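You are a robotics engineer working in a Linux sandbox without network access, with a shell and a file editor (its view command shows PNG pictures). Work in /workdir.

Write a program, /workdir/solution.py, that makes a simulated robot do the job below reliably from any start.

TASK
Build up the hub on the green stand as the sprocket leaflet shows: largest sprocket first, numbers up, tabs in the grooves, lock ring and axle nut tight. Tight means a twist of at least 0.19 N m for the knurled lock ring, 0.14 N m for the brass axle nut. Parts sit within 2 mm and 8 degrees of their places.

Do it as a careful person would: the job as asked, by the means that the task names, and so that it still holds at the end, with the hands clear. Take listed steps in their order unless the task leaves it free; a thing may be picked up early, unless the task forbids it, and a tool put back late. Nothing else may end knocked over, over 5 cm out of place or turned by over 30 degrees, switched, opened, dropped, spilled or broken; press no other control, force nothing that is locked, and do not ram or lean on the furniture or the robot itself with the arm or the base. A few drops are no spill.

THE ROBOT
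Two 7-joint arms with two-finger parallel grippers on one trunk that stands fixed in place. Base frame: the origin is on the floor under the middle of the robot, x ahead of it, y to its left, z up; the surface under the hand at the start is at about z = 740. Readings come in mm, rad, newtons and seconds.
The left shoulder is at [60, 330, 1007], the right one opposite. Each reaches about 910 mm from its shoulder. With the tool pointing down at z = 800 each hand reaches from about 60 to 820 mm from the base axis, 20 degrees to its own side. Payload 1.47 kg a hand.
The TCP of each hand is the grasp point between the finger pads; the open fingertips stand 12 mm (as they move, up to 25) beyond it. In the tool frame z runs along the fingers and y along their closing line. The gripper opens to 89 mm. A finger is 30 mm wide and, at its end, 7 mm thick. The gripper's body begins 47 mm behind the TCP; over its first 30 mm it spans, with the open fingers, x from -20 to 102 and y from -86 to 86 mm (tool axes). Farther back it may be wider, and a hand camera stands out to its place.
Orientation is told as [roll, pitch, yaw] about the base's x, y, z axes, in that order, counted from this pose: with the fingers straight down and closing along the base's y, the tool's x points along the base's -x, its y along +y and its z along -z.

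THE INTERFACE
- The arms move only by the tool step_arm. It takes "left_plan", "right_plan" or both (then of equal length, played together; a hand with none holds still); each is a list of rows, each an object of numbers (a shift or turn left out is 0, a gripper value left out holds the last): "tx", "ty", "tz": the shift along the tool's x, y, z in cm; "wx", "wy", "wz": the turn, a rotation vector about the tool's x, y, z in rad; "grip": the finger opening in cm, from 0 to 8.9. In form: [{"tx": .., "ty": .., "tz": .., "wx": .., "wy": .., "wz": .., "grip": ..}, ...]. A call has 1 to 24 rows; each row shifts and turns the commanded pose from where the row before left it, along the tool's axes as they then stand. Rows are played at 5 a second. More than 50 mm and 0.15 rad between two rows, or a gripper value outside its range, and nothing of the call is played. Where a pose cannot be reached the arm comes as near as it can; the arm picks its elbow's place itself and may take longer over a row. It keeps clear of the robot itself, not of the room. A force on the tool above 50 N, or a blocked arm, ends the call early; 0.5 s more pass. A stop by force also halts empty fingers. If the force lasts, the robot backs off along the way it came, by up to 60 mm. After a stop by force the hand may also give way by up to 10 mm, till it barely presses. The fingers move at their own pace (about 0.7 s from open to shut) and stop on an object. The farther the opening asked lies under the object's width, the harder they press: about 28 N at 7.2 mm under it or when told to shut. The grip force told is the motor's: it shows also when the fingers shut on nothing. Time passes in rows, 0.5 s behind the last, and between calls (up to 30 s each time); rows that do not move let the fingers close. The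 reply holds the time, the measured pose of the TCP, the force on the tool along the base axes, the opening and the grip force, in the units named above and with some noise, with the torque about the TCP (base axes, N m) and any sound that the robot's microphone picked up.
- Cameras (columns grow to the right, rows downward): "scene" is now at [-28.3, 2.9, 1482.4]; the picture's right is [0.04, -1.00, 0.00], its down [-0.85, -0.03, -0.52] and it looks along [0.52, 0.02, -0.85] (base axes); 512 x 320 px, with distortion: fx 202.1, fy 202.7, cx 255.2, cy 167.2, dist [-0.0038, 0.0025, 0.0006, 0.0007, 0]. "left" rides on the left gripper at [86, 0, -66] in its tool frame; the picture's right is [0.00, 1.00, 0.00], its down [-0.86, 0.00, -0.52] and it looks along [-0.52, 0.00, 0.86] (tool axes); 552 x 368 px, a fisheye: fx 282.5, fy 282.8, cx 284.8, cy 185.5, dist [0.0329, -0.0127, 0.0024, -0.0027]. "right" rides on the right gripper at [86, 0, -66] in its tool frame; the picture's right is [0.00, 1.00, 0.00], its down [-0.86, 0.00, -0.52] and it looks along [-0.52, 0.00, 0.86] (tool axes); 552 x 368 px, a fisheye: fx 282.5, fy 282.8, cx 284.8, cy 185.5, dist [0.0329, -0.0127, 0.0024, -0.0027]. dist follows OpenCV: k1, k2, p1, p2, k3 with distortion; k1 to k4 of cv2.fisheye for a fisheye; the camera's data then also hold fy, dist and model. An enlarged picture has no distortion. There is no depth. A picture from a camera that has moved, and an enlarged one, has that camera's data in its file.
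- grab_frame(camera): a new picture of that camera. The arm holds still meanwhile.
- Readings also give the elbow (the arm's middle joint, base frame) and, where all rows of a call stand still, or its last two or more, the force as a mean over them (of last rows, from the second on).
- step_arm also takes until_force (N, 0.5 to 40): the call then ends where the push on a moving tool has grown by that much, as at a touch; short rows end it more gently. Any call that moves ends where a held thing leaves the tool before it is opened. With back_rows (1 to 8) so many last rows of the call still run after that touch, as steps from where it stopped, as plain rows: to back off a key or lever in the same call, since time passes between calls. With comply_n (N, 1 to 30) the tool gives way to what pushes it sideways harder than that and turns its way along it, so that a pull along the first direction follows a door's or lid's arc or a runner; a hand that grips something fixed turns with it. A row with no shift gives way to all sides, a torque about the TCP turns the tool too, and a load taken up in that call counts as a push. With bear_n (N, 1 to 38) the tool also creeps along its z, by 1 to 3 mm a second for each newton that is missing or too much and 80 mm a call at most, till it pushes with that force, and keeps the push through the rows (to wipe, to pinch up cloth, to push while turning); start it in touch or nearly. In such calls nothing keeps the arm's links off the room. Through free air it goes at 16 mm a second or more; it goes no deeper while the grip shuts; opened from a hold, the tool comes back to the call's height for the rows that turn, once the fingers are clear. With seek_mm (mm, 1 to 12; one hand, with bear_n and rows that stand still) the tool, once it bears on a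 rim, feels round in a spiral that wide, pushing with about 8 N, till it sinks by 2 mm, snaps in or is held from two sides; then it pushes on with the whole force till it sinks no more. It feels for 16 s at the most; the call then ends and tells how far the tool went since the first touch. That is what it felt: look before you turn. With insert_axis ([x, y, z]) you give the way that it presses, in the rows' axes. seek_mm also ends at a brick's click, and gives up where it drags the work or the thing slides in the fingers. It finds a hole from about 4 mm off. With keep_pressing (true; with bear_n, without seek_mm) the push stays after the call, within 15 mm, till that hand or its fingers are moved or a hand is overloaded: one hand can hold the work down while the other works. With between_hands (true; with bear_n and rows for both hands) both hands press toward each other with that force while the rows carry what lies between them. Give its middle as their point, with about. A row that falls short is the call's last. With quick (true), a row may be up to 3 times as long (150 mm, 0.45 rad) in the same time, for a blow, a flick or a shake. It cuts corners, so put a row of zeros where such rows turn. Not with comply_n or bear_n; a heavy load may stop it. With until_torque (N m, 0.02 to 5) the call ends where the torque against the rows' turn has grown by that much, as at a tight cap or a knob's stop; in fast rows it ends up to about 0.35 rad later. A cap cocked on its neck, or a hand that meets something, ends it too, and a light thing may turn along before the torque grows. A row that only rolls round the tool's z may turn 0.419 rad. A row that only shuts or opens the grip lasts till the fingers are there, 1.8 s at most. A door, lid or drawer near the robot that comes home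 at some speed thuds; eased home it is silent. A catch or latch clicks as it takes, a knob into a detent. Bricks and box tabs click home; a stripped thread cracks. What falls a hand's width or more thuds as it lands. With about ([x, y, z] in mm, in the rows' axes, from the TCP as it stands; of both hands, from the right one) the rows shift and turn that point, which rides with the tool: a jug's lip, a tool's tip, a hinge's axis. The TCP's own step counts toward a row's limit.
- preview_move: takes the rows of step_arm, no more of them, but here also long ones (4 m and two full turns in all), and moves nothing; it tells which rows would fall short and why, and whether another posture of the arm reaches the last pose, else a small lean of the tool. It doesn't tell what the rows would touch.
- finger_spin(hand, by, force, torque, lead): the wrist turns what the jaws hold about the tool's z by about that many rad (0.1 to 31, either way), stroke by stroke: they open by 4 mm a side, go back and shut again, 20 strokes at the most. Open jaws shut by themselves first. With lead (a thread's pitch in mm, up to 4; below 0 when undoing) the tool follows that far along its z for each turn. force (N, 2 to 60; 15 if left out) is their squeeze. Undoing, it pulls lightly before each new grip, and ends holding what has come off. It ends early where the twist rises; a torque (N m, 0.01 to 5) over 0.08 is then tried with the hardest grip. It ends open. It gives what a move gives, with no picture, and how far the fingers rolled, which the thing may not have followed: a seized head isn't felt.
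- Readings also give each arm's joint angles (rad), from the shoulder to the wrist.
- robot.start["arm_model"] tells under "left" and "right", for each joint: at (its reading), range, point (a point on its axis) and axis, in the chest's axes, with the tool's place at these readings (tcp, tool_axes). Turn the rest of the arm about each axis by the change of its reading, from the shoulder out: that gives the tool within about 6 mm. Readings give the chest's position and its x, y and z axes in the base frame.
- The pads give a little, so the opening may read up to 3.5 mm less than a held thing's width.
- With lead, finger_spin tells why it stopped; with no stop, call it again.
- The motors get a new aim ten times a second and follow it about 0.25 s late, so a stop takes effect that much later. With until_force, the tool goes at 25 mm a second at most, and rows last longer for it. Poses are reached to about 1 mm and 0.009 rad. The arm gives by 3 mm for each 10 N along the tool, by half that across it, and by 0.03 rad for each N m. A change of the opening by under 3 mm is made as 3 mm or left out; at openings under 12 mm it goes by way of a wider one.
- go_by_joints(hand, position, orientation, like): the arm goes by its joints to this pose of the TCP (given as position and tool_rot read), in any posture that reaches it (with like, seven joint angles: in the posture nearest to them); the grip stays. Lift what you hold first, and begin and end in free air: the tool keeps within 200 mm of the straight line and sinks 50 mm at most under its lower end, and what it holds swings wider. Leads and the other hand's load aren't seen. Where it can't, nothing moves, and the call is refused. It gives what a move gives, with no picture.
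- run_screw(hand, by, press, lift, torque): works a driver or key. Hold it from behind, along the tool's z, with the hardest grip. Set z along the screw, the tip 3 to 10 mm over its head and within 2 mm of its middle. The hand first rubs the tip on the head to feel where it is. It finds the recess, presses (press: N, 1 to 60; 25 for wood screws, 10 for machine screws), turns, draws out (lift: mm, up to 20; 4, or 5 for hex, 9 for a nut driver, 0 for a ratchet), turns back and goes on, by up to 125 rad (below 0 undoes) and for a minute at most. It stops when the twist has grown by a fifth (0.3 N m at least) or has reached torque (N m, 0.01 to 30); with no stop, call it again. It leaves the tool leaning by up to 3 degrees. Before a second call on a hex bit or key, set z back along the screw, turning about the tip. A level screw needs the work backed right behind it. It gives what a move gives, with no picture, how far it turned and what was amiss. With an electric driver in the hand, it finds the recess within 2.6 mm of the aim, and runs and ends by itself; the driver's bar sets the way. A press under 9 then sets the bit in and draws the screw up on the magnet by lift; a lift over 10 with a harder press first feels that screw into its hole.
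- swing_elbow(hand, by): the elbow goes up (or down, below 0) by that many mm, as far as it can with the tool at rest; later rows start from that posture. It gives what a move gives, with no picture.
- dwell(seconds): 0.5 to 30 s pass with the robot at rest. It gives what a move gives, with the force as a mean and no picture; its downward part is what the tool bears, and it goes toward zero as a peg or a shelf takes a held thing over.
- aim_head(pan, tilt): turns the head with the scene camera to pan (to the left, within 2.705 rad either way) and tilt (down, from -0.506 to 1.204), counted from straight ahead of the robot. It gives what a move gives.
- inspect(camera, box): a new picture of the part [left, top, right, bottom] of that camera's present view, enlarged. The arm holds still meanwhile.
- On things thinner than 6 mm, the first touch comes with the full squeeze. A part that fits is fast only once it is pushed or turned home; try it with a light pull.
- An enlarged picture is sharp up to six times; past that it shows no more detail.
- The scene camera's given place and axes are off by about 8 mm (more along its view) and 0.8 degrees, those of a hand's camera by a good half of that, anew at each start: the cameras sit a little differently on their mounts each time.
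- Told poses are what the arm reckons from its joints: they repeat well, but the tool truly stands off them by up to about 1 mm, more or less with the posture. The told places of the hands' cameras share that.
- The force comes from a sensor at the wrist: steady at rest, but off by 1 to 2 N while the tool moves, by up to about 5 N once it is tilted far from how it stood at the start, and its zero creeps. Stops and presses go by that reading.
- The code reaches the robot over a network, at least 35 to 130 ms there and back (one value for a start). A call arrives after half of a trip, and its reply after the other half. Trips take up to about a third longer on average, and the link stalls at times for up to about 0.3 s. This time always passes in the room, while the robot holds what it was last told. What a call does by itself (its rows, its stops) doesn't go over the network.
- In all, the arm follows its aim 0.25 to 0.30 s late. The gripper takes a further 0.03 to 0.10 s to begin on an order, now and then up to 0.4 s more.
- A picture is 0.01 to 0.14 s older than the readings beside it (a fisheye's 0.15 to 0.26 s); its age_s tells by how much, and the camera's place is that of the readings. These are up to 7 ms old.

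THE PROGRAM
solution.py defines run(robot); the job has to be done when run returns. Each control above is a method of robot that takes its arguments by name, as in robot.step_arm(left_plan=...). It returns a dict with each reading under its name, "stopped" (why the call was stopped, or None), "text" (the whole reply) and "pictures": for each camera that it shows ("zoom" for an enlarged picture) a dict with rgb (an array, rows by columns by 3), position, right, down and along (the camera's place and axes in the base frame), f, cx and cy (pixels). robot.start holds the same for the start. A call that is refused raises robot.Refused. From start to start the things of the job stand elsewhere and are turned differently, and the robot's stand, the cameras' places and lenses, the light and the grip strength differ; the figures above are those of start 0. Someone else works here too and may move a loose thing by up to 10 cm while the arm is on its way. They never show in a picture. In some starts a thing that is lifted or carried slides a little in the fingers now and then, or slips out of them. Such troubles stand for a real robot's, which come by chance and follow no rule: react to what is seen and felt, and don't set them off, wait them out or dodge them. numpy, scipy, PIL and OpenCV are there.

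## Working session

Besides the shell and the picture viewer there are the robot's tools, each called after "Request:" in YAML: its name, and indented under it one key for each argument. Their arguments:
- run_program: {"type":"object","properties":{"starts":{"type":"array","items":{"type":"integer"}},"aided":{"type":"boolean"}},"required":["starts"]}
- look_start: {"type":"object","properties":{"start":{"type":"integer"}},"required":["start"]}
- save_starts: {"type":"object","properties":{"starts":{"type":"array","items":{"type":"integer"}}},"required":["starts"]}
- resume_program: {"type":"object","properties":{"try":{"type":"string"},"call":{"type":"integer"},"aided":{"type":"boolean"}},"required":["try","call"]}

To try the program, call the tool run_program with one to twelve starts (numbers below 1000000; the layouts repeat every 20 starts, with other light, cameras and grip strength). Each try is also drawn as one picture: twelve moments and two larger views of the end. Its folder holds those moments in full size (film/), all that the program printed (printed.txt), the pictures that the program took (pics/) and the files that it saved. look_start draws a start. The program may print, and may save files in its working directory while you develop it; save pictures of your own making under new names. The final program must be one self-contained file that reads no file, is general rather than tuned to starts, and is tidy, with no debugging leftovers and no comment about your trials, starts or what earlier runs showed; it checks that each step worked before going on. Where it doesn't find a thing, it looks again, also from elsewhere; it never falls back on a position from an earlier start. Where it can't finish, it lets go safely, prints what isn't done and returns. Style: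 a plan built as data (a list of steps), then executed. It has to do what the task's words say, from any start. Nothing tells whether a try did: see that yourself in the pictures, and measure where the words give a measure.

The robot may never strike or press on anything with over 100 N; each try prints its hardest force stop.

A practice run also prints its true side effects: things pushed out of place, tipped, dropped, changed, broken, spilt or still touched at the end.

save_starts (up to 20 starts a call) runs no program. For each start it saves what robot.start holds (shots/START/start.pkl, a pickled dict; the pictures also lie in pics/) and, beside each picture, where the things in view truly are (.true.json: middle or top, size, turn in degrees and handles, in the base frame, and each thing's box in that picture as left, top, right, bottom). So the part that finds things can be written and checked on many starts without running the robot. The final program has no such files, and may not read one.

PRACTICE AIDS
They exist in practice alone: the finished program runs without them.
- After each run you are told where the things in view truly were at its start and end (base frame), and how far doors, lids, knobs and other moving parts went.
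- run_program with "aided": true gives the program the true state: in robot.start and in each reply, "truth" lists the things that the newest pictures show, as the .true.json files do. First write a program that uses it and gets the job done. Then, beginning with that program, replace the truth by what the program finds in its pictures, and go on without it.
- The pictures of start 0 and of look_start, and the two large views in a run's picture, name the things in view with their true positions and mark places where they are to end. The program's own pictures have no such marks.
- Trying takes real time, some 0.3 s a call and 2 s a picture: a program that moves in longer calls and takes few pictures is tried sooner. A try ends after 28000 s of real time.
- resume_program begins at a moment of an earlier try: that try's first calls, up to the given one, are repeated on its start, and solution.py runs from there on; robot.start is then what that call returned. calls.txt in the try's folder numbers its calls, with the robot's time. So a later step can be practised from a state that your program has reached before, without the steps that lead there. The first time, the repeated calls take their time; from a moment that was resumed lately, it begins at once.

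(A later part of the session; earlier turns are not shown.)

View /tmp/a.png

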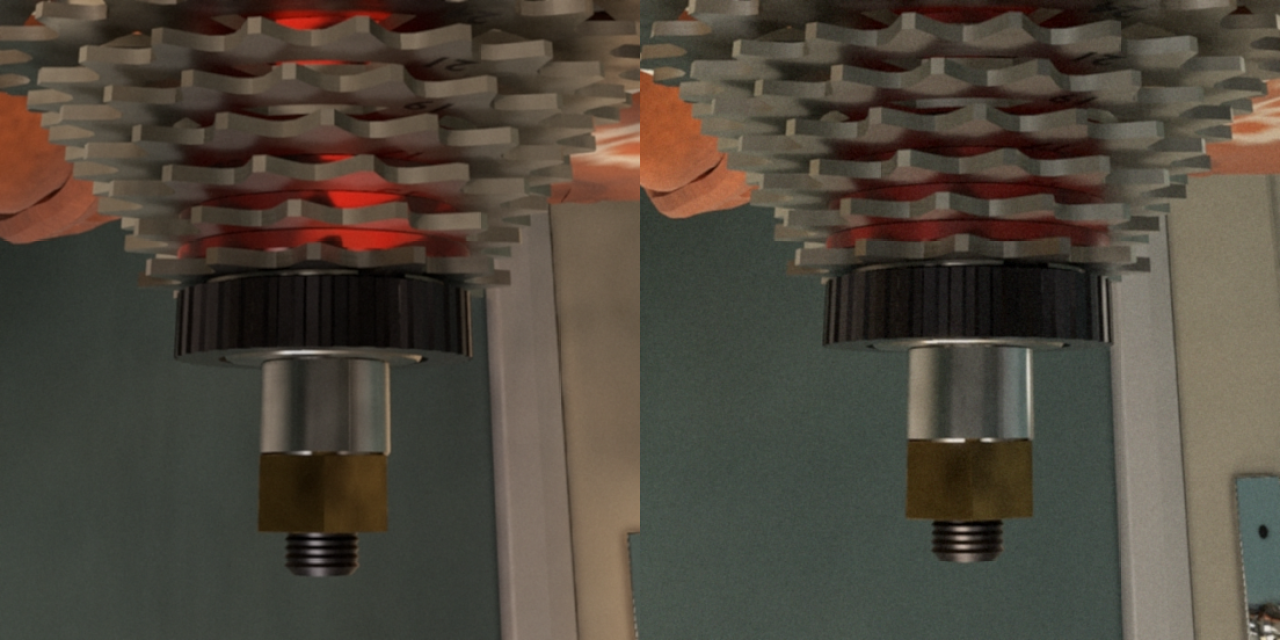

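```bash
cd /workdir; wc -l src/*.py dev/*.py; cat src/a_head.py src/b_shapes.py src/c_vision.py
```

```text
    86 src/a_head.py
   162 src/b_shapes.py
   164 src/c_vision.py
   194 src/d_robot.py
   133 src/e_parts.py
    94 src/f_find.py
   524 src/g_job.py
    39 dev/bundle.py
    20 dev/cal.py
    10 dev/e1.py
    15 dev/e10.py
    34 dev/e11.py
     9 dev/e12.py
    50 dev/e13.py
    19 dev/e14.py
    12 dev/e15.py
    39 dev/e16.py
    13 dev/e17.py
     9 dev/e18.py
    15 dev/e2.py
    26 dev/e3.py
    23 dev/e4.py
    19 dev/e5.py
    24 dev/e6.py
    30 dev/e7.py
    18 dev/e8.py
    14 dev/e9.py
     2 dev/env.py
    44 dev/hooks.py
    55 dev/lib0.py
   106 dev/lib1.py
   107 dev/lib2.py
    22 dev/m1.py
    18 dev/m2.py
    10 dev/meas.py
    11 dev/mont.py
    71 dev/sh1.py
    14 dev/t1.py
    12 dev/t2.py
    35 dev/t3.py
    21 dev/t4.py
    12 dev/t5.py
    28 dev/venv.py
     5 dev/vis.py
  2368 total
import math
from dataclasses import dataclass
from typing import Callable

import cv2
import numpy as np
from scipy.spatial.transform import Rotation

UP = np.array([0.0, 0.0, 1.0])


# ---------------------------------------------------------------- frames

def turn(x=0.0, y=0.0, z=0.0):
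    """The rotation matrix of a rotation vector."""
    return Rotation.from_rotvec([x, y, z]).as_matrix()


def rotvec(matrix):
    return Rotation.from_matrix(matrix).as_rotvec()


def wrap(angle, period=2 * math.pi):
    """The equivalent angle nearest to zero."""
    return (angle + period / 2) % period - period / 2


class Pose:
    """A rigid frame: origin p in mm and axes R."""

    def __init__(self, p=(0, 0, 0), R=np.eye(3)):
        self.p, self.R = np.array(p, float), np.array(R, float)

    def __call__(self, points):
        return np.asarray(points, float) @ self.R.T + self.p

    def __mul__(self, other):
        return Pose(self(other.p), self.R @ other.R)

    def __add__(self, shift):
        return Pose(self.p + shift, self.R)

    def at_height(self, z):
        return Pose([self.p[0], self.p[1], z], self.R)

    @property
    def inv(self):
        return Pose(-self.p @ self.R, self.R.T)

    @property
    def yaw(self):
        return math.atan2(self.R[1, 0] - self.R[0, 1], self.R[0, 0] + self.R[1, 1])

    @property
    def tilt(self):
        return math.acos(min(1.0, self.R[2, 2]))


def level(p, yaw=0.0):
    return Pose(p, turn(z=yaw))


def spins(count, first=0.0, period=2 * math.pi):
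    return [first + period * k / count for k in range(count)]


def yawed(yaws):
    return [level([0, 0, 0], yaw) for yaw in yaws]


def mean_pose(poses):
    return Pose(np.mean([q.p for q in poses], 0), Rotation.from_matrix([q.R for q in poses]).mean().as_matrix())


TOOL_DOWN = np.diag([-1.0, 1.0, -1.0])
CAMERA_MOUNT = Pose([86, 0, -66], turn(y=-0.5435) @ turn(z=math.pi / 2))


def tool_axes(yaw, pitch=0.0):
    return turn(z=yaw) @ turn(y=pitch) @ TOOL_DOWN


def fingertip(opening):
    """How far the fingertips stand beyond the TCP: they swing on 55 mm links."""
    return math.sqrt(55 ** 2 - (opening / 2 - 9) ** 2) - 30.04


# ---------------------------------------------------------------- shapes
# A shape is a function of the eye's place (in the thing's frame, origin on its top face) that
# gives points on the edges to be seen from there, and their directions.

def path(corners, spacing=1.0, trim=0.25):
    """Points and directions along a polyline, leaving out its very corners."""
    points, tangents = [], []
    for a, b in zip(np.array(corners[:-1], float), np.array(corners[1:], float)):
        length = np.linalg.norm(b - a)
        n = max(1, round((length - 2 * trim) / spacing))
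        share = (trim + (np.arange(n) + 0.5) / n * (length - 2 * trim)) / length
        points.append(a + share[:, None] * (b - a)), tangents.append(np.tile((b - a) / length, (n, 1)))
    return np.vstack(points), np.vstack(tangents)


def arc(radius, z=0.0, start=0.0, end=2 * math.pi, spacing=1.0):
    n = max(2, round(abs(end - start) * radius / spacing))
    a = start + (np.arange(n) + 0.5) / n * (end - start)
    return (np.stack([radius * np.cos(a), radius * np.sin(a), z + 0 * a], 1),
            np.stack([-np.sin(a), np.cos(a), 0 * a], 1) * np.sign(end - start))


def polar(radius, angle, z=0.0):
    return radius * math.cos(angle), radius * math.sin(angle), z


def joined(*edges):
    return np.vstack([e[0] for e in edges]), np.vstack([e[1] for e in edges])


def repeated(edges, count, first=0.0):
    spins = [turn(z=first + 2 * math.pi * k / count).T for k in range(count)]
    return joined(*[(edges[0] @ spin, edges[1] @ spin) for spin in spins])


def finger_shape(opening):
    """The outline of both fingers as the hand's camera sees it, in the tool frame."""
    lines = [[(15, 6.96, -11), (15, 6.96, -4)], [(14.3, 5.3, -0.9), (14.3, 2, -0.9)],
             [(11, -0.03, -0.68), (-10, -0.03, -0.68)], [(-15.18, -0.07, -5), (-15.18, -0.07, -32)],
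             [(6.85, 13.96, -26), (6.85, 13.96, -12)], [(6.85, 12.5, -10.59), (6.85, 9.5, -10.59)]]
    points, tangents = joined(*[path(np.add(line, [0, opening / 2, fingertip(opening)]), 0.5) for line in lines])
    edges = joined((points, tangents), (points * [1, -1, 1], tangents * [1, -1, 1]))
    return lambda eye: edges


def backwards(edges):
    return edges[0], -edges[1]


def sides(eye, radius, low, high):
    """The two outlines of an upright cylinder."""
    towards, spread = math.atan2(eye[1], eye[0]), math.acos(radius / max(radius, math.hypot(*eye[:2])))
    return joined(*[path([polar(radius, a, low), polar(radius, a, high)]) for a in (towards - spread, towards + spread)])


def unhidden(shape, columns, pose=Pose()):
    """The shape of a thing at this pose, less what upright tubes (inner, outer, low, high) on the z axis hide."""
    def seen(eye):
        points, tangents = shape(eye)
        start, ray, keep = pose(points), pose(eye) - pose(points), np.ones(len(points), bool)
        for inner, outer, low, high in columns:
            first, last = (np.maximum((z - start[:, 2]) / ray[:, 2], 0) for z in (low, high))
            nearest = np.clip(-(start * ray)[:, :2].sum(1) / (ray[:, :2] ** 2).sum(1), first, last)
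            radii = [np.linalg.norm(start[:, :2] + t[:, None] * ray[:, :2], axis=1) for t in (nearest, first, last)]
            keep &= (start[:, 2] > high - 0.05) | (radii[0] > outer - 0.15) | (np.max(radii, 0) < inner)
        return points[keep], tangents[keep]
    return seen


def plate(outline, thickness, bore=None):
    """A flat part: its outline (material on the left), and the foot of the walls that face the eye."""
    points, tangents = outline
    outward = np.cross(tangents, UP)

    def seen(eye):
        facing = ((eye - points) * outward).sum(1) > 0.1 * np.linalg.norm(eye - points, axis=1)
        return joined(outline, (points[facing] - thickness * UP, tangents[facing]), *([bore] if bore else []))
    return seen


def windows(inner, outer, inner_angle, first):
    """Six windows between spokes."""
    a, b = inner_angle, math.radians(20.85)
    return repeated(joined(arc(inner, 0, -a, a), path([polar(inner, a), polar(outer, b)]),
                           arc(outer, 0, b, -b), path([polar(outer, -b), polar(inner, -a)])), 6, first)


def pitch_radius(teeth):
    return 6.35 / math.sin(math.pi / teeth)


def sprocket_shape(teeth):
    """A sprocket with its number and a tab towards -x and a tooth towards -y."""
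    pitch, half, tab = pitch_radius(teeth), math.pi / teeth, 0.167
    flank = [(pitch + 2.25, 0.83, 0), polar(pitch - 3.27, half - 2.07 / pitch), polar(pitch - 4.05, half)]
    tooth = path([np.multiply(q, [1, -1, 1]) for q in flank[::-1]] + flank)
    third = joined(path([polar(17.5, -tab), polar(15.6, -tab), polar(15.6, tab), polar(17.5, tab)], 0.6),
                   arc(17.5, 0, tab, 2 * math.pi / 3 - tab))
    edges = [repeated(tooth, teeth, -math.pi / 2), backwards(repeated(third, 3, math.pi))]
    if teeth >= 19:
        edges.append(windows(23.43, pitch - 10.7, math.radians(15.73), math.pi / 6))
    return plate(joined(*edges), 1.9)


def guard_shape():
    return plate(joined(arc(61.5), backwards(arc(17.45)), windows(27.8, 51.7, math.radians(17.8), 0)), 1.9)


def ring_shape(outer, inner, height):
    spacing = min(1.0, outer / 16)
    flat = plate(arc(outer, spacing=spacing), height, arc(inner, spacing=spacing))
    return lambda eye: joined(flat(eye), sides(eye, outer, -height, 0)) if height > 5 else flat(eye)


def sleeve_shape():
    """The sleeve as seen from any side."""
    def seen(eye):
        towards = math.atan2(eye[1], eye[0])
        edges = [sides(eye, 9.0, -12.5, -0.5)]
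        for z, inwards in ((0.0, -1), (-13.0, 1)):
            if (z - eye[2]) * inwards > 0:
                edges += [arc(8.57, z, spacing=0.5), arc(5.52, z, spacing=0.5)]
            else:
                edges.append(arc(9.0, z + 0.45 * inwards, towards - 1.4, towards + 1.4, 0.7))
        return joined(*edges)
    return seen


def posed(shape, pose):
    """The shape of a thing that lies at this pose."""
    def seen(eye):
        points, tangents = shape(pose.inv(eye))
        return pose(points), tangents @ pose.R.T
    return seen


def nut_shape():
    """The nut with two of its flats facing along x."""
    return plate(path([polar(9.66, math.pi / 6 + k * math.pi / 3) for k in range(7)], 0.5), 9.0, arc(5.26, spacing=0.5))


# The hub's frame lies on top of the grooved body, with a groove towards -x.
SHOULDER, BODY_TOP, THREAD_TOP, AXLE_TOP = -37.2, 0.8, 10.8, 36.6
HUB_COLUMNS = [(0, 4.9, THREAD_TOP, AXLE_TOP - 1.1), (0, 13.6, 0, THREAD_TOP), (0, 17.14, -37.9, 0), (0, 20.56, -43.04, -37.9)]


def hub_top_shape(eye):
    """The axle and the top of the lock ring's thread."""
    towards = math.atan2(eye[1], eye[0])
    return joined(arc(13.3, THREAD_TOP, spacing=0.7), arc(4.8, THREAD_TOP, towards - 1.3, towards + 1.3, 0.5),
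                  arc(3.87, AXLE_TOP, spacing=0.7), arc(4.92, 35.5, towards + 1.7, towards + 4.58, 0.7),
                  sides(eye, 4.87, 19, 35), sides(eye, 4.8, 11, 17))


def hub_shape():
    half, hole = 0.2, arc(1.12, -43, spacing=0.7)
    groove = joined(*[path([polar(17.1, a, -37.6), polar(17.1, a, -1)]) for a in (-half, half)])
    land = arc(17.1, 0, half, 2 * math.pi / 3 - half)
    body = joined(arc(28.93, -43), repeated((hole[0] + [24.4, 0, 0], hole[1]), 18, math.pi / 2), arc(20.56, -37.6),
                  repeated(joined(groove, land), 3, math.pi))
    return unhidden(lambda eye: joined(body, sides(eye, 17.1, -37.6, 0), hub_top_shape(eye)), HUB_COLUMNS)

# ---------------------------------------------------------------- seeing

class View:
    """An undistorted picture with the pose of its camera. `hidden` marks pixels to ignore."""

    def __init__(self, picture, camera):
        self.rgb = np.asarray(picture["rgb"])
        self.f, self.centre = picture["f"], np.array([picture["cx"], picture["cy"]])
        self.camera = camera
        self.tone = np.sqrt(self.rgb.astype(np.float32) / 255 + 0.02)
        self.smooth = cv2.GaussianBlur(self.tone, (0, 0), 1.0)
        self.hidden = np.zeros(self.rgb.shape[:2], np.uint8)

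    def pixels(self, points):
        q = self.camera.inv(points)
        return self.centre + self.f * q[..., :2] / np.maximum(q[..., 2:], 1.0)

    def hide(self, corners):
        hull = cv2.convexHull(np.round(self.pixels(corners)).astype(np.int32))
        cv2.fillConvexPoly(self.hidden, hull, 1)

    def shows(self, uv, margin=3):
        height, width = self.hidden.shape
        u, v = np.round(uv).astype(int)[..., 0], np.round(uv).astype(int)[..., 1]
        inside = (u >= margin) & (u < width - margin) & (v >= margin) & (v < height - margin)
        return inside & (self.hidden[np.clip(v, 0, height - 1), np.clip(u, 0, width - 1)] == 0)

    def edges_near(self, uv, normal, reach):
        """For each pixel: the distance along its normal to the likeliest edge, how clear that
        edge is (0 to 1), and whether the picture grows lighter (+1) or darker (-1) there."""
        steps = np.arange(-reach - 1, reach + 1.01, 0.5)
        along = normal[:, ::-1] * [1, -1]
        line = uv[:, None] + steps[None, :, None] * normal[:, None]
        profile = sum(sample(self.smooth, line + k * along[:, None]) for k in (-1.5, 0, 1.5)) / 3
        slope = profile[:, 2:] - profile[:, :-2]
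        rise = slope.sum(2)
        strength = np.linalg.norm(slope, axis=2)
        left, mid, right = strength[:, :-2], strength[:, 1:-1], strength[:, 2:]
        steps, clear = steps[2:-2], mid / (mid + 0.02)
        merit = clear * ((mid >= left) & (mid > right)) * np.exp(-0.5 * (steps / reach) ** 2)
        pick = np.arange(len(uv)), merit.argmax(1)
        bend = np.minimum((left + right - 2 * mid)[pick], -1e-6)
        offset = steps[pick[1]] + np.clip(0.25 * (left - right)[pick] / bend, -0.3, 0.3)
        return offset, clear[pick] * (merit[pick] > 0), np.sign(rise[:, 1:-1][pick])


def sample(image, uv):
    uv = uv.astype(np.float32)
    return cv2.remap(image, uv[..., 0], uv[..., 1], cv2.INTER_LINEAR, borderMode=cv2.BORDER_REPLICATE)


class Map:
    """Views laid onto the xy plane of a pose, as a field of edge directions."""

    def __init__(self, views, plane, half, cell):
        self.plane, self.cell = plane, cell
        self.eye = plane.inv(views[0].camera.p)
        self.half = np.ceil(np.broadcast_to(half, 2) / cell).astype(int)
        x, y = np.meshgrid(*(np.arange(-n, n + 1) * cell for n in self.half))
        points = plane(np.stack([x, y, 0 * x], -1))
        self.rgb = np.zeros(x.shape + (3,), np.float32)
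        self.field = np.zeros(x.shape + (2,), np.float32)
        for view in views:
            uv = view.pixels(points)
            seen = view.shows(uv)
            blur = 0.5 * cell * view.f / np.linalg.norm(view.camera.p - plane.p)
            tone = sample(cv2.GaussianBlur(view.tone, (0, 0), max(blur, 0.5)), uv)
            gx, gy = (cv2.Sobel(tone, cv2.CV_32F, i, 1 - i) / 8 for i in (1, 0))
            field = np.stack([(gx * gx - gy * gy).sum(2), 2 * (gx * gy).sum(2)], -1)
            field /= (gx * gx + gy * gy).sum(2, keepdims=True) + 0.018 ** 2
            self.field[seen], self.rgb[seen] = field[seen], sample(view.rgb, uv)[seen]

    def match(self, shape):
        """How well the shape's edges lie on the map's, for each place of its origin. The shape
        is drawn as the camera would see it in the middle."""
        (points, tangents), eye = shape(self.eye), self.eye
        ends = [eye[:2] + (q - eye)[:, :2] * (eye[2] / (eye[2] - q[:, 2:])) for q in (points, points + 0.1 * tangents)]
        angle = 2 * np.arctan2(*(ends[1] - ends[0]).T[::-1])
        cells = np.round(ends[0] / self.cell).astype(int)
        size = np.abs(cells).max(initial=1)
        stamp = np.zeros((2 * size + 1, 2 * size + 1, 2), np.float32)
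        np.add.at(stamp, tuple((cells + size).T[::-1]), -np.stack([np.cos(angle), np.sin(angle)], 1) / max(len(cells), 1))
        return sum(cv2.filter2D(self.field[..., k], -1, stamp[..., k], borderType=cv2.BORDER_CONSTANT) for k in (0, 1))

    def pose(self, column, row):
        return self.plane * Pose([*(np.array([column, row]) - self.half) * self.cell, 0])


def search(view, shape, guess, spread, variants=(Pose(),)):
    """The best place for the shape in the plane of `guess`, within `spread` mm, and the best of its variants."""
    radius = np.linalg.norm(shape(guess.inv(view.camera.p))[0], axis=1).max(initial=1)
    chart = Map([view], guess, radius + spread, float(np.clip((radius + spread) / 110, 0.3, 0.7)))
    n = int(spread / chart.cell)
    low, best = chart.half[0] - n, (-1.0, guess)
    for variant in variants:
        scores = chart.match(posed(shape, variant))[low:low + 2 * n + 1, low:low + 2 * n + 1]
        _, score, _, (column, row) = cv2.minMaxLoc(scores)
        if score > best[0]:
            best = score, chart.pose(column + low, row + low) * variant
    return best[1]


def best_of(fits):
    return max(fits, key=lambda fit: fit[1])


def refine(pairs, pose, slack, reaches=(7, 5, 3, 2, 2)):
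    """Fits the pose of a thing to (view, shape) pairs. `slack` is how far it may go along and
    about its own axes (mm, rad). Returns the pose and the share of its edges that are seen."""
    moved, glare, support = np.zeros(6), 0.0, 0.0
    stiffness = np.diag(np.append(1 / np.maximum(slack, 1e-6) ** 2, 4.0))
    for reach in reaches:
        rows, offsets, clears = [], [], []
        for view, shape in pairs:
            points, tangents = shape(pose.inv(view.camera.p))
            shown = view.shows(view.pixels(pose(points)), reach + 3)
            points, tangents = points[shown], tangents[shown]
            if len(points) < 12:
                return pose, 0.0
            uv = view.pixels(pose(points))
            normal = (view.pixels(pose(points + 0.01 * tangents)) - uv)[:, ::-1] * [1, -1]
            normal /= np.linalg.norm(normal, axis=1, keepdims=True) + 1e-12
            offset, clear, rise = view.edges_near(uv, normal, reach)
            pull = np.stack([((view.pixels(pose(points + 0.01 * axis)) - uv) * normal).sum(1) * 100
                             for axis in np.eye(3)], 1)
            rows.append(np.column_stack([pull, np.cross(points, pull), rise]))
            offsets.append(offset), clears.append(clear)
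        rows, offset, clear = np.vstack(rows), np.concatenate(offsets), np.concatenate(clears)
        step = np.append(np.zeros(6), glare)
        for width in reach * np.array([0.6, 0.4, 0.3, 0.25]):
            weight = clear ** 2 / (1 + ((offset - rows @ step) / width) ** 2) ** 2
            step = np.linalg.solve(rows.T * weight @ rows + stiffness,
                                   rows.T * weight @ offset - stiffness @ np.append(moved, 0))
        pose, moved, glare = pose * Pose(step[:3], turn(*step[3:6])), moved + step[:6], step[6]
        support = float(np.mean(np.exp(-0.5 * (offset - rows @ step) ** 2) * (clear > 0.3)))
    return pose, support


def hand_view(picture, tool, mount, opening):
    """A hand camera's view, with the fingers masked."""
    view = View(picture, tool * mount)
    tip, y = fingertip(opening), opening / 2
    for side in (-1, 1):
        for xs, ys, zs in (((-15.5, 15.5), (y - 0.3, y + 7.3), (tip - 40, tip)),
                           ((-12, 13), (y + 1, y + 16), (tip - 42, tip - 10)),
                           ((-12, 14), (y - 3, y + 26), (-47, tip - 36))):
            view.hide(tool([(a, side * b, c) for a in xs for b in ys for c in zs]))
    return view


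def fit_mount(picture, opening):
    """Where a hand's camera truly sits, from a picture of its own fingers, and how well that fits."""
    view, shape = View(picture, CAMERA_MOUNT), finger_shape(opening)
    facing = Pose([0, 0, fingertip(opening)], turn(y=0.75 * math.pi))
    best, jitter = (Pose(), 0.0), np.random.default_rng(0)
    for depth in range(-15, 16, 3):
        seen = search(view, posed(shape, facing.inv), facing * Pose([0, 0, depth]), 18)
        for k in range(5):
            nudge = Pose(jitter.normal(0, 0.3, 3), turn(*jitter.normal(0, 0.01, 3)))
            start = (seen if k < 3 else best[0] * facing) * nudge * facing.inv
            fit = refine([(view, shape)], start, [10, 10, 10, 0.02, 0.02, 0.02], (6, 4, 3, 2, 2, 1.5))
            best = best_of([best, fit])
    return best[0].inv * CAMERA_MOUNT, best[1]
```

```bash
cd /workdir; cat src/d_robot.py src/e_parts.py
```

```text
# ---------------------------------------------------------------- the robot

class Trouble(Exception):
    """A step did not go as it should."""


class Link:
    """Calls the robot's controls and keeps the newest value of each reading."""

    def __init__(self, robot):
        self.robot, self.reply = robot, robot.start

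    def __call__(self, control, **arguments):
        try:
            reply = getattr(self.robot, control)(**arguments)
        except self.robot.Refused as refusal:
            raise Trouble(f"{control} was refused: {refusal}")
        self.reply = {**self.reply, **reply}
        return reply


class Head:
    def __init__(self, link):
        self.link, self.whole = link, link.robot.start["pictures"]["scene"]

    @staticmethod
    def camera(picture):
        return Pose(picture["position"], np.column_stack([picture[k] for k in ("right", "down", "along")]))

    def aim(self, pan, tilt):
        self.link("aim_head", pan=pan, tilt=tilt)
        self.whole = self.link("grab_frame", camera="scene")["pictures"]["scene"]

    def look(self, points=None):
        """An enlarged view of the points, or of all that the camera sees. None if they lie outside it."""
        size = np.array(self.whole["rgb"].shape[1::-1])
        low, high = np.zeros(2), size
        if points is not None:
            uv = View(self.whole, self.camera(self.whole)).pixels(points)
            low, high = np.clip(uv.min(0), 0, size), np.clip(uv.max(0), 0, size)
        if min(high - low) < 12:
            return None
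        picture = self.link("inspect", camera="scene", box=[int(v) for v in (*low, *high)])["pictures"]["zoom"]
        return View(picture, self.camera(picture))


class Arm:
    def __init__(self, link, name):
        self.link, self.name, self.side = link, name, 1 if name == "left" else -1
        self.lens, self.model = link.robot.start["pictures"][name], link.robot.start["arm_model"][name]
        self.mount, self.aim, self.rests = CAMERA_MOUNT, self.pose, 1

    def reading(self, name):
        return np.array(self.link.reply[f"{self.name}_{name}"], float)

    @property
    def pose(self):
        return Pose(self.reading("position"), Rotation.from_euler("xyz", self.reading("tool_rot")).as_matrix() @ TOOL_DOWN)

    @property
    def opening(self):
        return float(self.reading("grip_width"))

    def heading(self, tool):
        """The tool's yaw, counted so that the wrist never turns through its end stop."""
        middle = 2.4 * self.side
        return middle + wrap(math.atan2(-tool.R[0, 1], tool.R[1, 1]) - middle)

    def rows_through(self, goals, step, swing=0.14):
        """Rows along the straight ways from goal to goal, and the pose that they command. They are
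        rounded as the robot rounds them, and each makes up for the rounding of the one before."""
        aim, rows = self.aim, []
        for goal in goals:
            start = aim
            spin = self.heading(goal) - self.heading(start)
            lean = rotvec((turn(z=spin) @ start.R).T @ goal.R)
            count = math.ceil(max(np.linalg.norm(goal.p - start.p) / step, (abs(spin) + np.linalg.norm(lean)) / swing, 0.5))
            for share in np.arange(1, count + 1) / count:
                row = aim.inv * Pose(start.p + share * (goal.p - start.p), turn(z=share * spin) @ start.R @ turn(*share * lean))
                shift, twist = np.round(row.p, 1), np.round(rotvec(row.R), 3)
                rows.append(dict(zip(("tx", "ty", "tz", "wx", "wy", "wz"), map(float, [*shift / 10, *twist]))))
                aim = aim * Pose(shift, turn(*twist))
        return rows, aim

    def play(self, rows, **stops):
        """Plays the rows and returns why they were stopped, or None."""
        for first in range(0, len(rows), 24):
            stopped = self.link("step_arm", **{f"{self.name}_plan": rows[first:first + 24]}, **stops)["stopped"]
            if stopped:
                return stopped
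        return None

    def move(self, *goals, step=45.0, opening=None):
        """Goes through free air, from goal to goal, and comes to rest. The poses reached scatter
        about the commanded ones, so their running mean keeps `aim` true."""
        rows, self.aim = self.rows_through(goals, step)
        if opening is not None:
            rows[0]["grip"] = round(opening / 10, 2)
        stopped = self.play(rows + [{}, {}])
        miss = self.aim.inv * self.pose
        if stopped or np.linalg.norm(miss.p) > 5 or np.linalg.norm(rotvec(miss.R)) > 0.04:
            self.aim, self.rests = self.pose, 1
            raise Trouble(f"the {self.name} arm did not get there: {stopped or 'out of reach'}")
        self.rests = min(self.rests + 1, 4)
        self.aim = self.aim * Pose(miss.p / self.rests, turn(*rotvec(miss.R) / self.rests))

    def feel(self, goal, force, step=2.0):
        """Goes towards the goal and tells whether a touch stopped it."""
        start = self.aim
        rows, self.aim = self.rows_through([goal], step)
        if not self.play(rows, until_force=force):
            return False
        way = self.aim.p - start.p
        self.aim, self.rests = Pose(start.p + way * ((self.pose.p - start.p) @ way) / (way @ way), self.aim.R), 1
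        return True

    def grip(self, opening):
        self.play([{"grip": round(opening / 10, 2)}, {}, {}])
        return self.opening

    def unwind(self):
        """Rolls the wrist back to the middle of its range."""
        roll = self.side * self.reading("joint angles")[6]
        count = math.ceil(abs(roll) / 0.4 + 1e-9)
        self.play([{"wz": round(roll / count, 3)}] * count + [{}, {}])
        self.aim = self.pose

    def posture_for(self, goal):
        """Joint angles for the goal with the elbow up, and how far they leave the tool from it."""
        bearing = self.side * -math.atan2(goal.p[1] - self.model["point"][0][1], goal.p[0] - self.model["point"][0][0])
        angles = np.array([bearing + 0.3, 0, -0.3, 1.9, 0, 1.2, wrap(bearing + self.side * self.heading(goal) - math.pi)])
        chest = Pose(self.link.reply["chest position"], np.transpose(self.link.reply["chest axes"]))
        for _ in range(30):
            frame, joints = chest, []
            for angle, at, point, axis in zip(angles, self.model["at"], self.model["point"], self.model["axis"]):
                joints.append((frame(point), frame.R @ axis))
                frame = frame * Pose(point, turn(*np.multiply(axis, angle - at))) * Pose(np.negative(point))
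            tool = frame * Pose(self.model["tcp"], np.transpose(self.model["tool_axes"]))
            slopes = np.array([[*np.cross(axis, tool.p - point), *300 * axis] for point, axis in joints]).T
            slopes[:, 2] = 0
            miss = np.append(goal.p - tool.p, 300 * rotvec(goal.R @ tool.R.T))
            change = slopes.T @ np.linalg.solve(slopes @ slopes.T + 100 * np.eye(6), miss)
            angles += change * min(1.0, 0.3 / (np.abs(change).max() + 1e-9))
        return angles, np.linalg.norm(miss)

    def reaches(self, goal):
        """Whether the arm gets to the goal in its working posture, away from the wrist's end stops."""
        angles, miss = self.posture_for(goal)
        low, high = np.transpose(self.model["range"])
        return miss < 1 and 0.6 < angles[3] < high[3] - 0.015 and all(((low + 0.25 < angles) & (angles < high - 0.25))[4:])

    def follows(self, *goals):
        """Whether the robot's own preview finds the way through the goals in reach."""
        reply = self.link("preview_move", **{f"{self.name}_plan": self.rows_through(goals, 200, 0.8)[0]})
        return "fall short" not in reply["text"]

    @property
    def parking(self):
        return Pose([280, 480 * self.side, 1020], tool_axes(self.side * 1.571))

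    def unfold(self):
        """Goes to the parking place by the joints, into the posture that it works in."""
        self.link("go_by_joints", hand=self.name, position=self.parking.p.tolist(),
                  orientation=[0.0, 0.0, self.side * 1.571], like=self.posture_for(self.parking)[0].tolist())
        self.aim = self.parking

    def picture(self, point, radius):
        """An enlarged picture of what lies within `radius` of the point."""
        x, y, z = (self.pose * self.mount).inv(point)
        height, width = self.lens["rgb"].shape[:2]
        scale = self.lens["f"] * math.atan2(math.hypot(x, y), z) / (math.hypot(x, y) + 1e-9)
        half = float(np.clip(self.lens["f"] * radius / math.hypot(x, y, z), 46, height / 2))
        u = np.clip(self.lens["cx"] + scale * x, half, width - half)
        v = np.clip(self.lens["cy"] + scale * y, half, height - half)
        box = [int(round(edge)) for edge in (u - half, v - half, u + half, v + half)]
        return self.link("inspect", camera=self.name, box=box)["pictures"]["zoom"]

    def look(self, point, radius):
        picture = self.picture(point, radius)
        return hand_view(picture, self.pose, self.mount, self.opening)

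    def calibrate(self):
        """Finds the camera's true place on the hand from pictures of the fingers."""
        fits = []
        for opening in (30, 60, 89):
            self.grip(opening)
            picture = self.picture(self.pose([0, 0, fingertip(opening) - 8]), 24 + 0.55 * opening)
            fits.append(fit_mount(picture, self.opening))
        good = [mount for mount, support in fits if support > 0.75]
        if not good:
            raise Trouble(f"the {self.name} camera does not show its fingers clearly")
        self.mount = mean_pose(good)


# ---------------------------------------------------------------- the parts and how to hold them

@dataclass(frozen=True)
class Grasp:
    tool: Pose      # in the part's frame
    width: float
    lean: float     # the tool's pitch, where it is free to choose; the hand comes in along it

    @property
    def opening(self):
        return min(89.0, self.width + 6)


def upright_grasp(yaw, width, depth, offset=(0, 0)):
    """Fingers straight down, their tips `depth` under the part's top."""
    axes = tool_axes(yaw)
    return Grasp(Pose(-axes @ [*offset, fingertip(width) - depth], axes), width, 0.0)


def corner_grasp(yaw, pitch, width, depth, inset=0.0, lean=0.0):
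    """Fingers leaning, their lowest corners `depth` under the part's top."""
    axes = tool_axes(yaw, pitch)
    corner = turn(z=yaw) @ [inset, 0, -depth]
    return Grasp(Pose(corner - axes @ [-15, 0, fingertip(width)], axes), width, lean)


def rim_grasps(radius, directions, depth):
    """Grasps across a rim, in the directions in which it is narrowest and lies flat on the pads."""
    half = math.pi / directions
    return [upright_grasp(yaw, 2 * radius * math.cos(half), depth) for yaw in spins(directions, math.pi / 2 + half)]


def sprocket_grasps(teeth):
    if teeth > 21:      # wider than the jaws: by the middle, through two windows
        return [corner_grasp(yaw, math.pi / 4, 47.0, 7) for yaw in spins(6)]
    return rim_grasps(pitch_radius(teeth) + 2.25, 12 if teeth >= 19 else 18, 5.5)


def tumbled_grasps(pose):
    """Grasps from straight above for the sleeve where it leans or lies on its side."""
    middle, fall = pose([0, 0, -6.5]), math.atan2(pose.R[1, 2], pose.R[0, 2])
    tools = [Pose(middle - axes @ [offset, 0, fingertip(18) - 5], axes)
             for axes in (tool_axes(fall), tool_axes(fall + math.pi)) for offset in (0, -10, 10)]
    return [Grasp(pose.inv * tool, 18, 0.0) for tool in tools]


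@dataclass(frozen=True, eq=False)
class Kind:
    name: str
    shape: Callable
    radius: float
    bore: float
    height: float
    perch: float                # its top over the board while it sits on its peg
    grasps: list
    corners: int = 0            # how often its outline repeats; 0 if it is round
    keyed: bool = False         # it has tabs
    face: tuple = (0, 0)        # the radii between which its colour is judged
    tint: Callable = None       # of (redder, yellower) than its surroundings: 0 to 1


def ramp(value, none, full):
    return np.clip((value - none) / (full - none), 0, 1)


GUARD = Kind("spoke guard", guard_shape(), 61.5, 17.5, 2, 14, corners=6,
             grasps=[corner_grasp(yaw, math.pi / 4, 55.6, 7) for yaw in spins(6, math.pi / 6)])
SPROCKETS = [Kind(f"{teeth}-tooth sprocket", sprocket_shape(teeth), pitch_radius(teeth) + 2.25, 15.6, 2, 14,
                  sprocket_grasps(teeth), corners=teeth, keyed=True) for teeth in (28, 24, 21, 19, 17, 15, 13, 12)]
SPACER = Kind("spacer ring", ring_shape(21.0, 17.5, 2.3), 21, 17.5, 2.85, 12.9, rim_grasps(21, 18, 4.4),
              face=(18, 20.5), tint=lambda redder, yellower: ramp(redder, 0.1, 0.3))
LOCK_RING = Kind("lock ring", ring_shape(20.87, 14.72, 8.6), 21, 14.7, 9, 17, rim_grasps(21, 12, 6),
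                 face=(15.5, 20), tint=lambda redder, yellower: ramp(yellower, 0, -0.15))
SLEEVE = Kind("sleeve", sleeve_shape(), 9, 5.2, 13, 18,
              [upright_grasp(yaw, 18, 8.5, (offset, 0)) for offset in (0, -10, 10) for yaw in spins(24)]
              + [corner_grasp(yaw, pitch, 18, 10.5, 4, pitch) for pitch in (0.25, 0.45) for yaw in spins(24)],
              face=(5.8, 8.2), tint=lambda redder, yellower: ramp(yellower, 0.02, -0.12))
NUT = Kind("axle nut", nut_shape(), 9.7, 5, 9, 17, [upright_grasp(yaw, 16.8, 6) for yaw in spins(6, math.pi / 2)], corners=6,
           face=(5.8, 8.0), tint=lambda redder, yellower: ramp(yellower, 0.02, 0.15))


@dataclass(frozen=True)
class Step:
    kind: Kind
    mouth: float        # the height on the hub at which its bore has to find the shaft
    seat: float         # the height of its underside when it is home
    torque: float = 0   # N m, for the parts that are screwed on

    @property
    def top(self):
        return self.seat + self.kind.height


def build_plan():
    """The leaflet's steps."""
    stack = [GUARD, SPROCKETS[0]]
    for sprocket in SPROCKETS[1:]:
        stack += [SPACER, sprocket]
    plan, height = [], SHOULDER
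    for kind in stack:
        plan.append(Step(kind, BODY_TOP, height))
        height += kind.height
    return plan + [Step(LOCK_RING, THREAD_TOP, height, torque=0.28),
                   Step(SLEEVE, AXLE_TOP, THREAD_TOP),
                   Step(NUT, AXLE_TOP, THREAD_TOP + SLEEVE.height, torque=0.2)]


# ---------------------------------------------------------------- room for the hand

def block(xs, ys, zs):
    return np.stack(np.meshgrid(*[np.linspace(a, b, 2 + int(abs(b - a) / 9)) for a, b in (xs, ys, zs)]), -1).reshape(-1, 3)


def hand_points(opening):
    """Points that fill the hand, in the tool frame."""
    y, tip = opening / 2, fingertip(opening)
    knuckle = np.array([0, 55 + 0.37 * opening, -36 - 0.38 * opening])
    link = np.linspace([0, y + 16, tip - 42], knuckle, 7)
    finger = np.vstack([block((-15, 15), (y, y + 7), (tip - 40, tip)), block((-10, 10), (y + 7, y + 14), (tip - 42, tip - 10)),
                        link + [7, 0, 0], link - [7, 0, 0], block((-7, 7), (knuckle[1],) * 2, (knuckle[2] - 20, knuckle[2]))])
    body = [block((-21 - 0.16 * back, 31 + 0.07 * back), (-53, 53), (-47 - back,) * 2) for back in range(0, 161, 16)]
    return np.vstack([finger, finger * [1, -1, 1], *body,
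                      block((-59, -34), (-18, 18), (-124, -83)), block((82, 114), (-15, 15), (-102, -66))])


def clearance(points, columns):
    """The least distance from the points to upright columns (x, y, radius, low, high)."""
    x, y, radius, low, high = np.array(columns).T[:, :, None]
    beside = np.hypot(points[:, 0] - x, points[:, 1] - y) - radius
    beyond = np.maximum(low - points[:, 2], points[:, 2] - high)
    return float((np.hypot(np.maximum(beside, 0), np.maximum(beyond, 0)) + np.minimum(np.maximum(beside, beyond), 0)).min())
```

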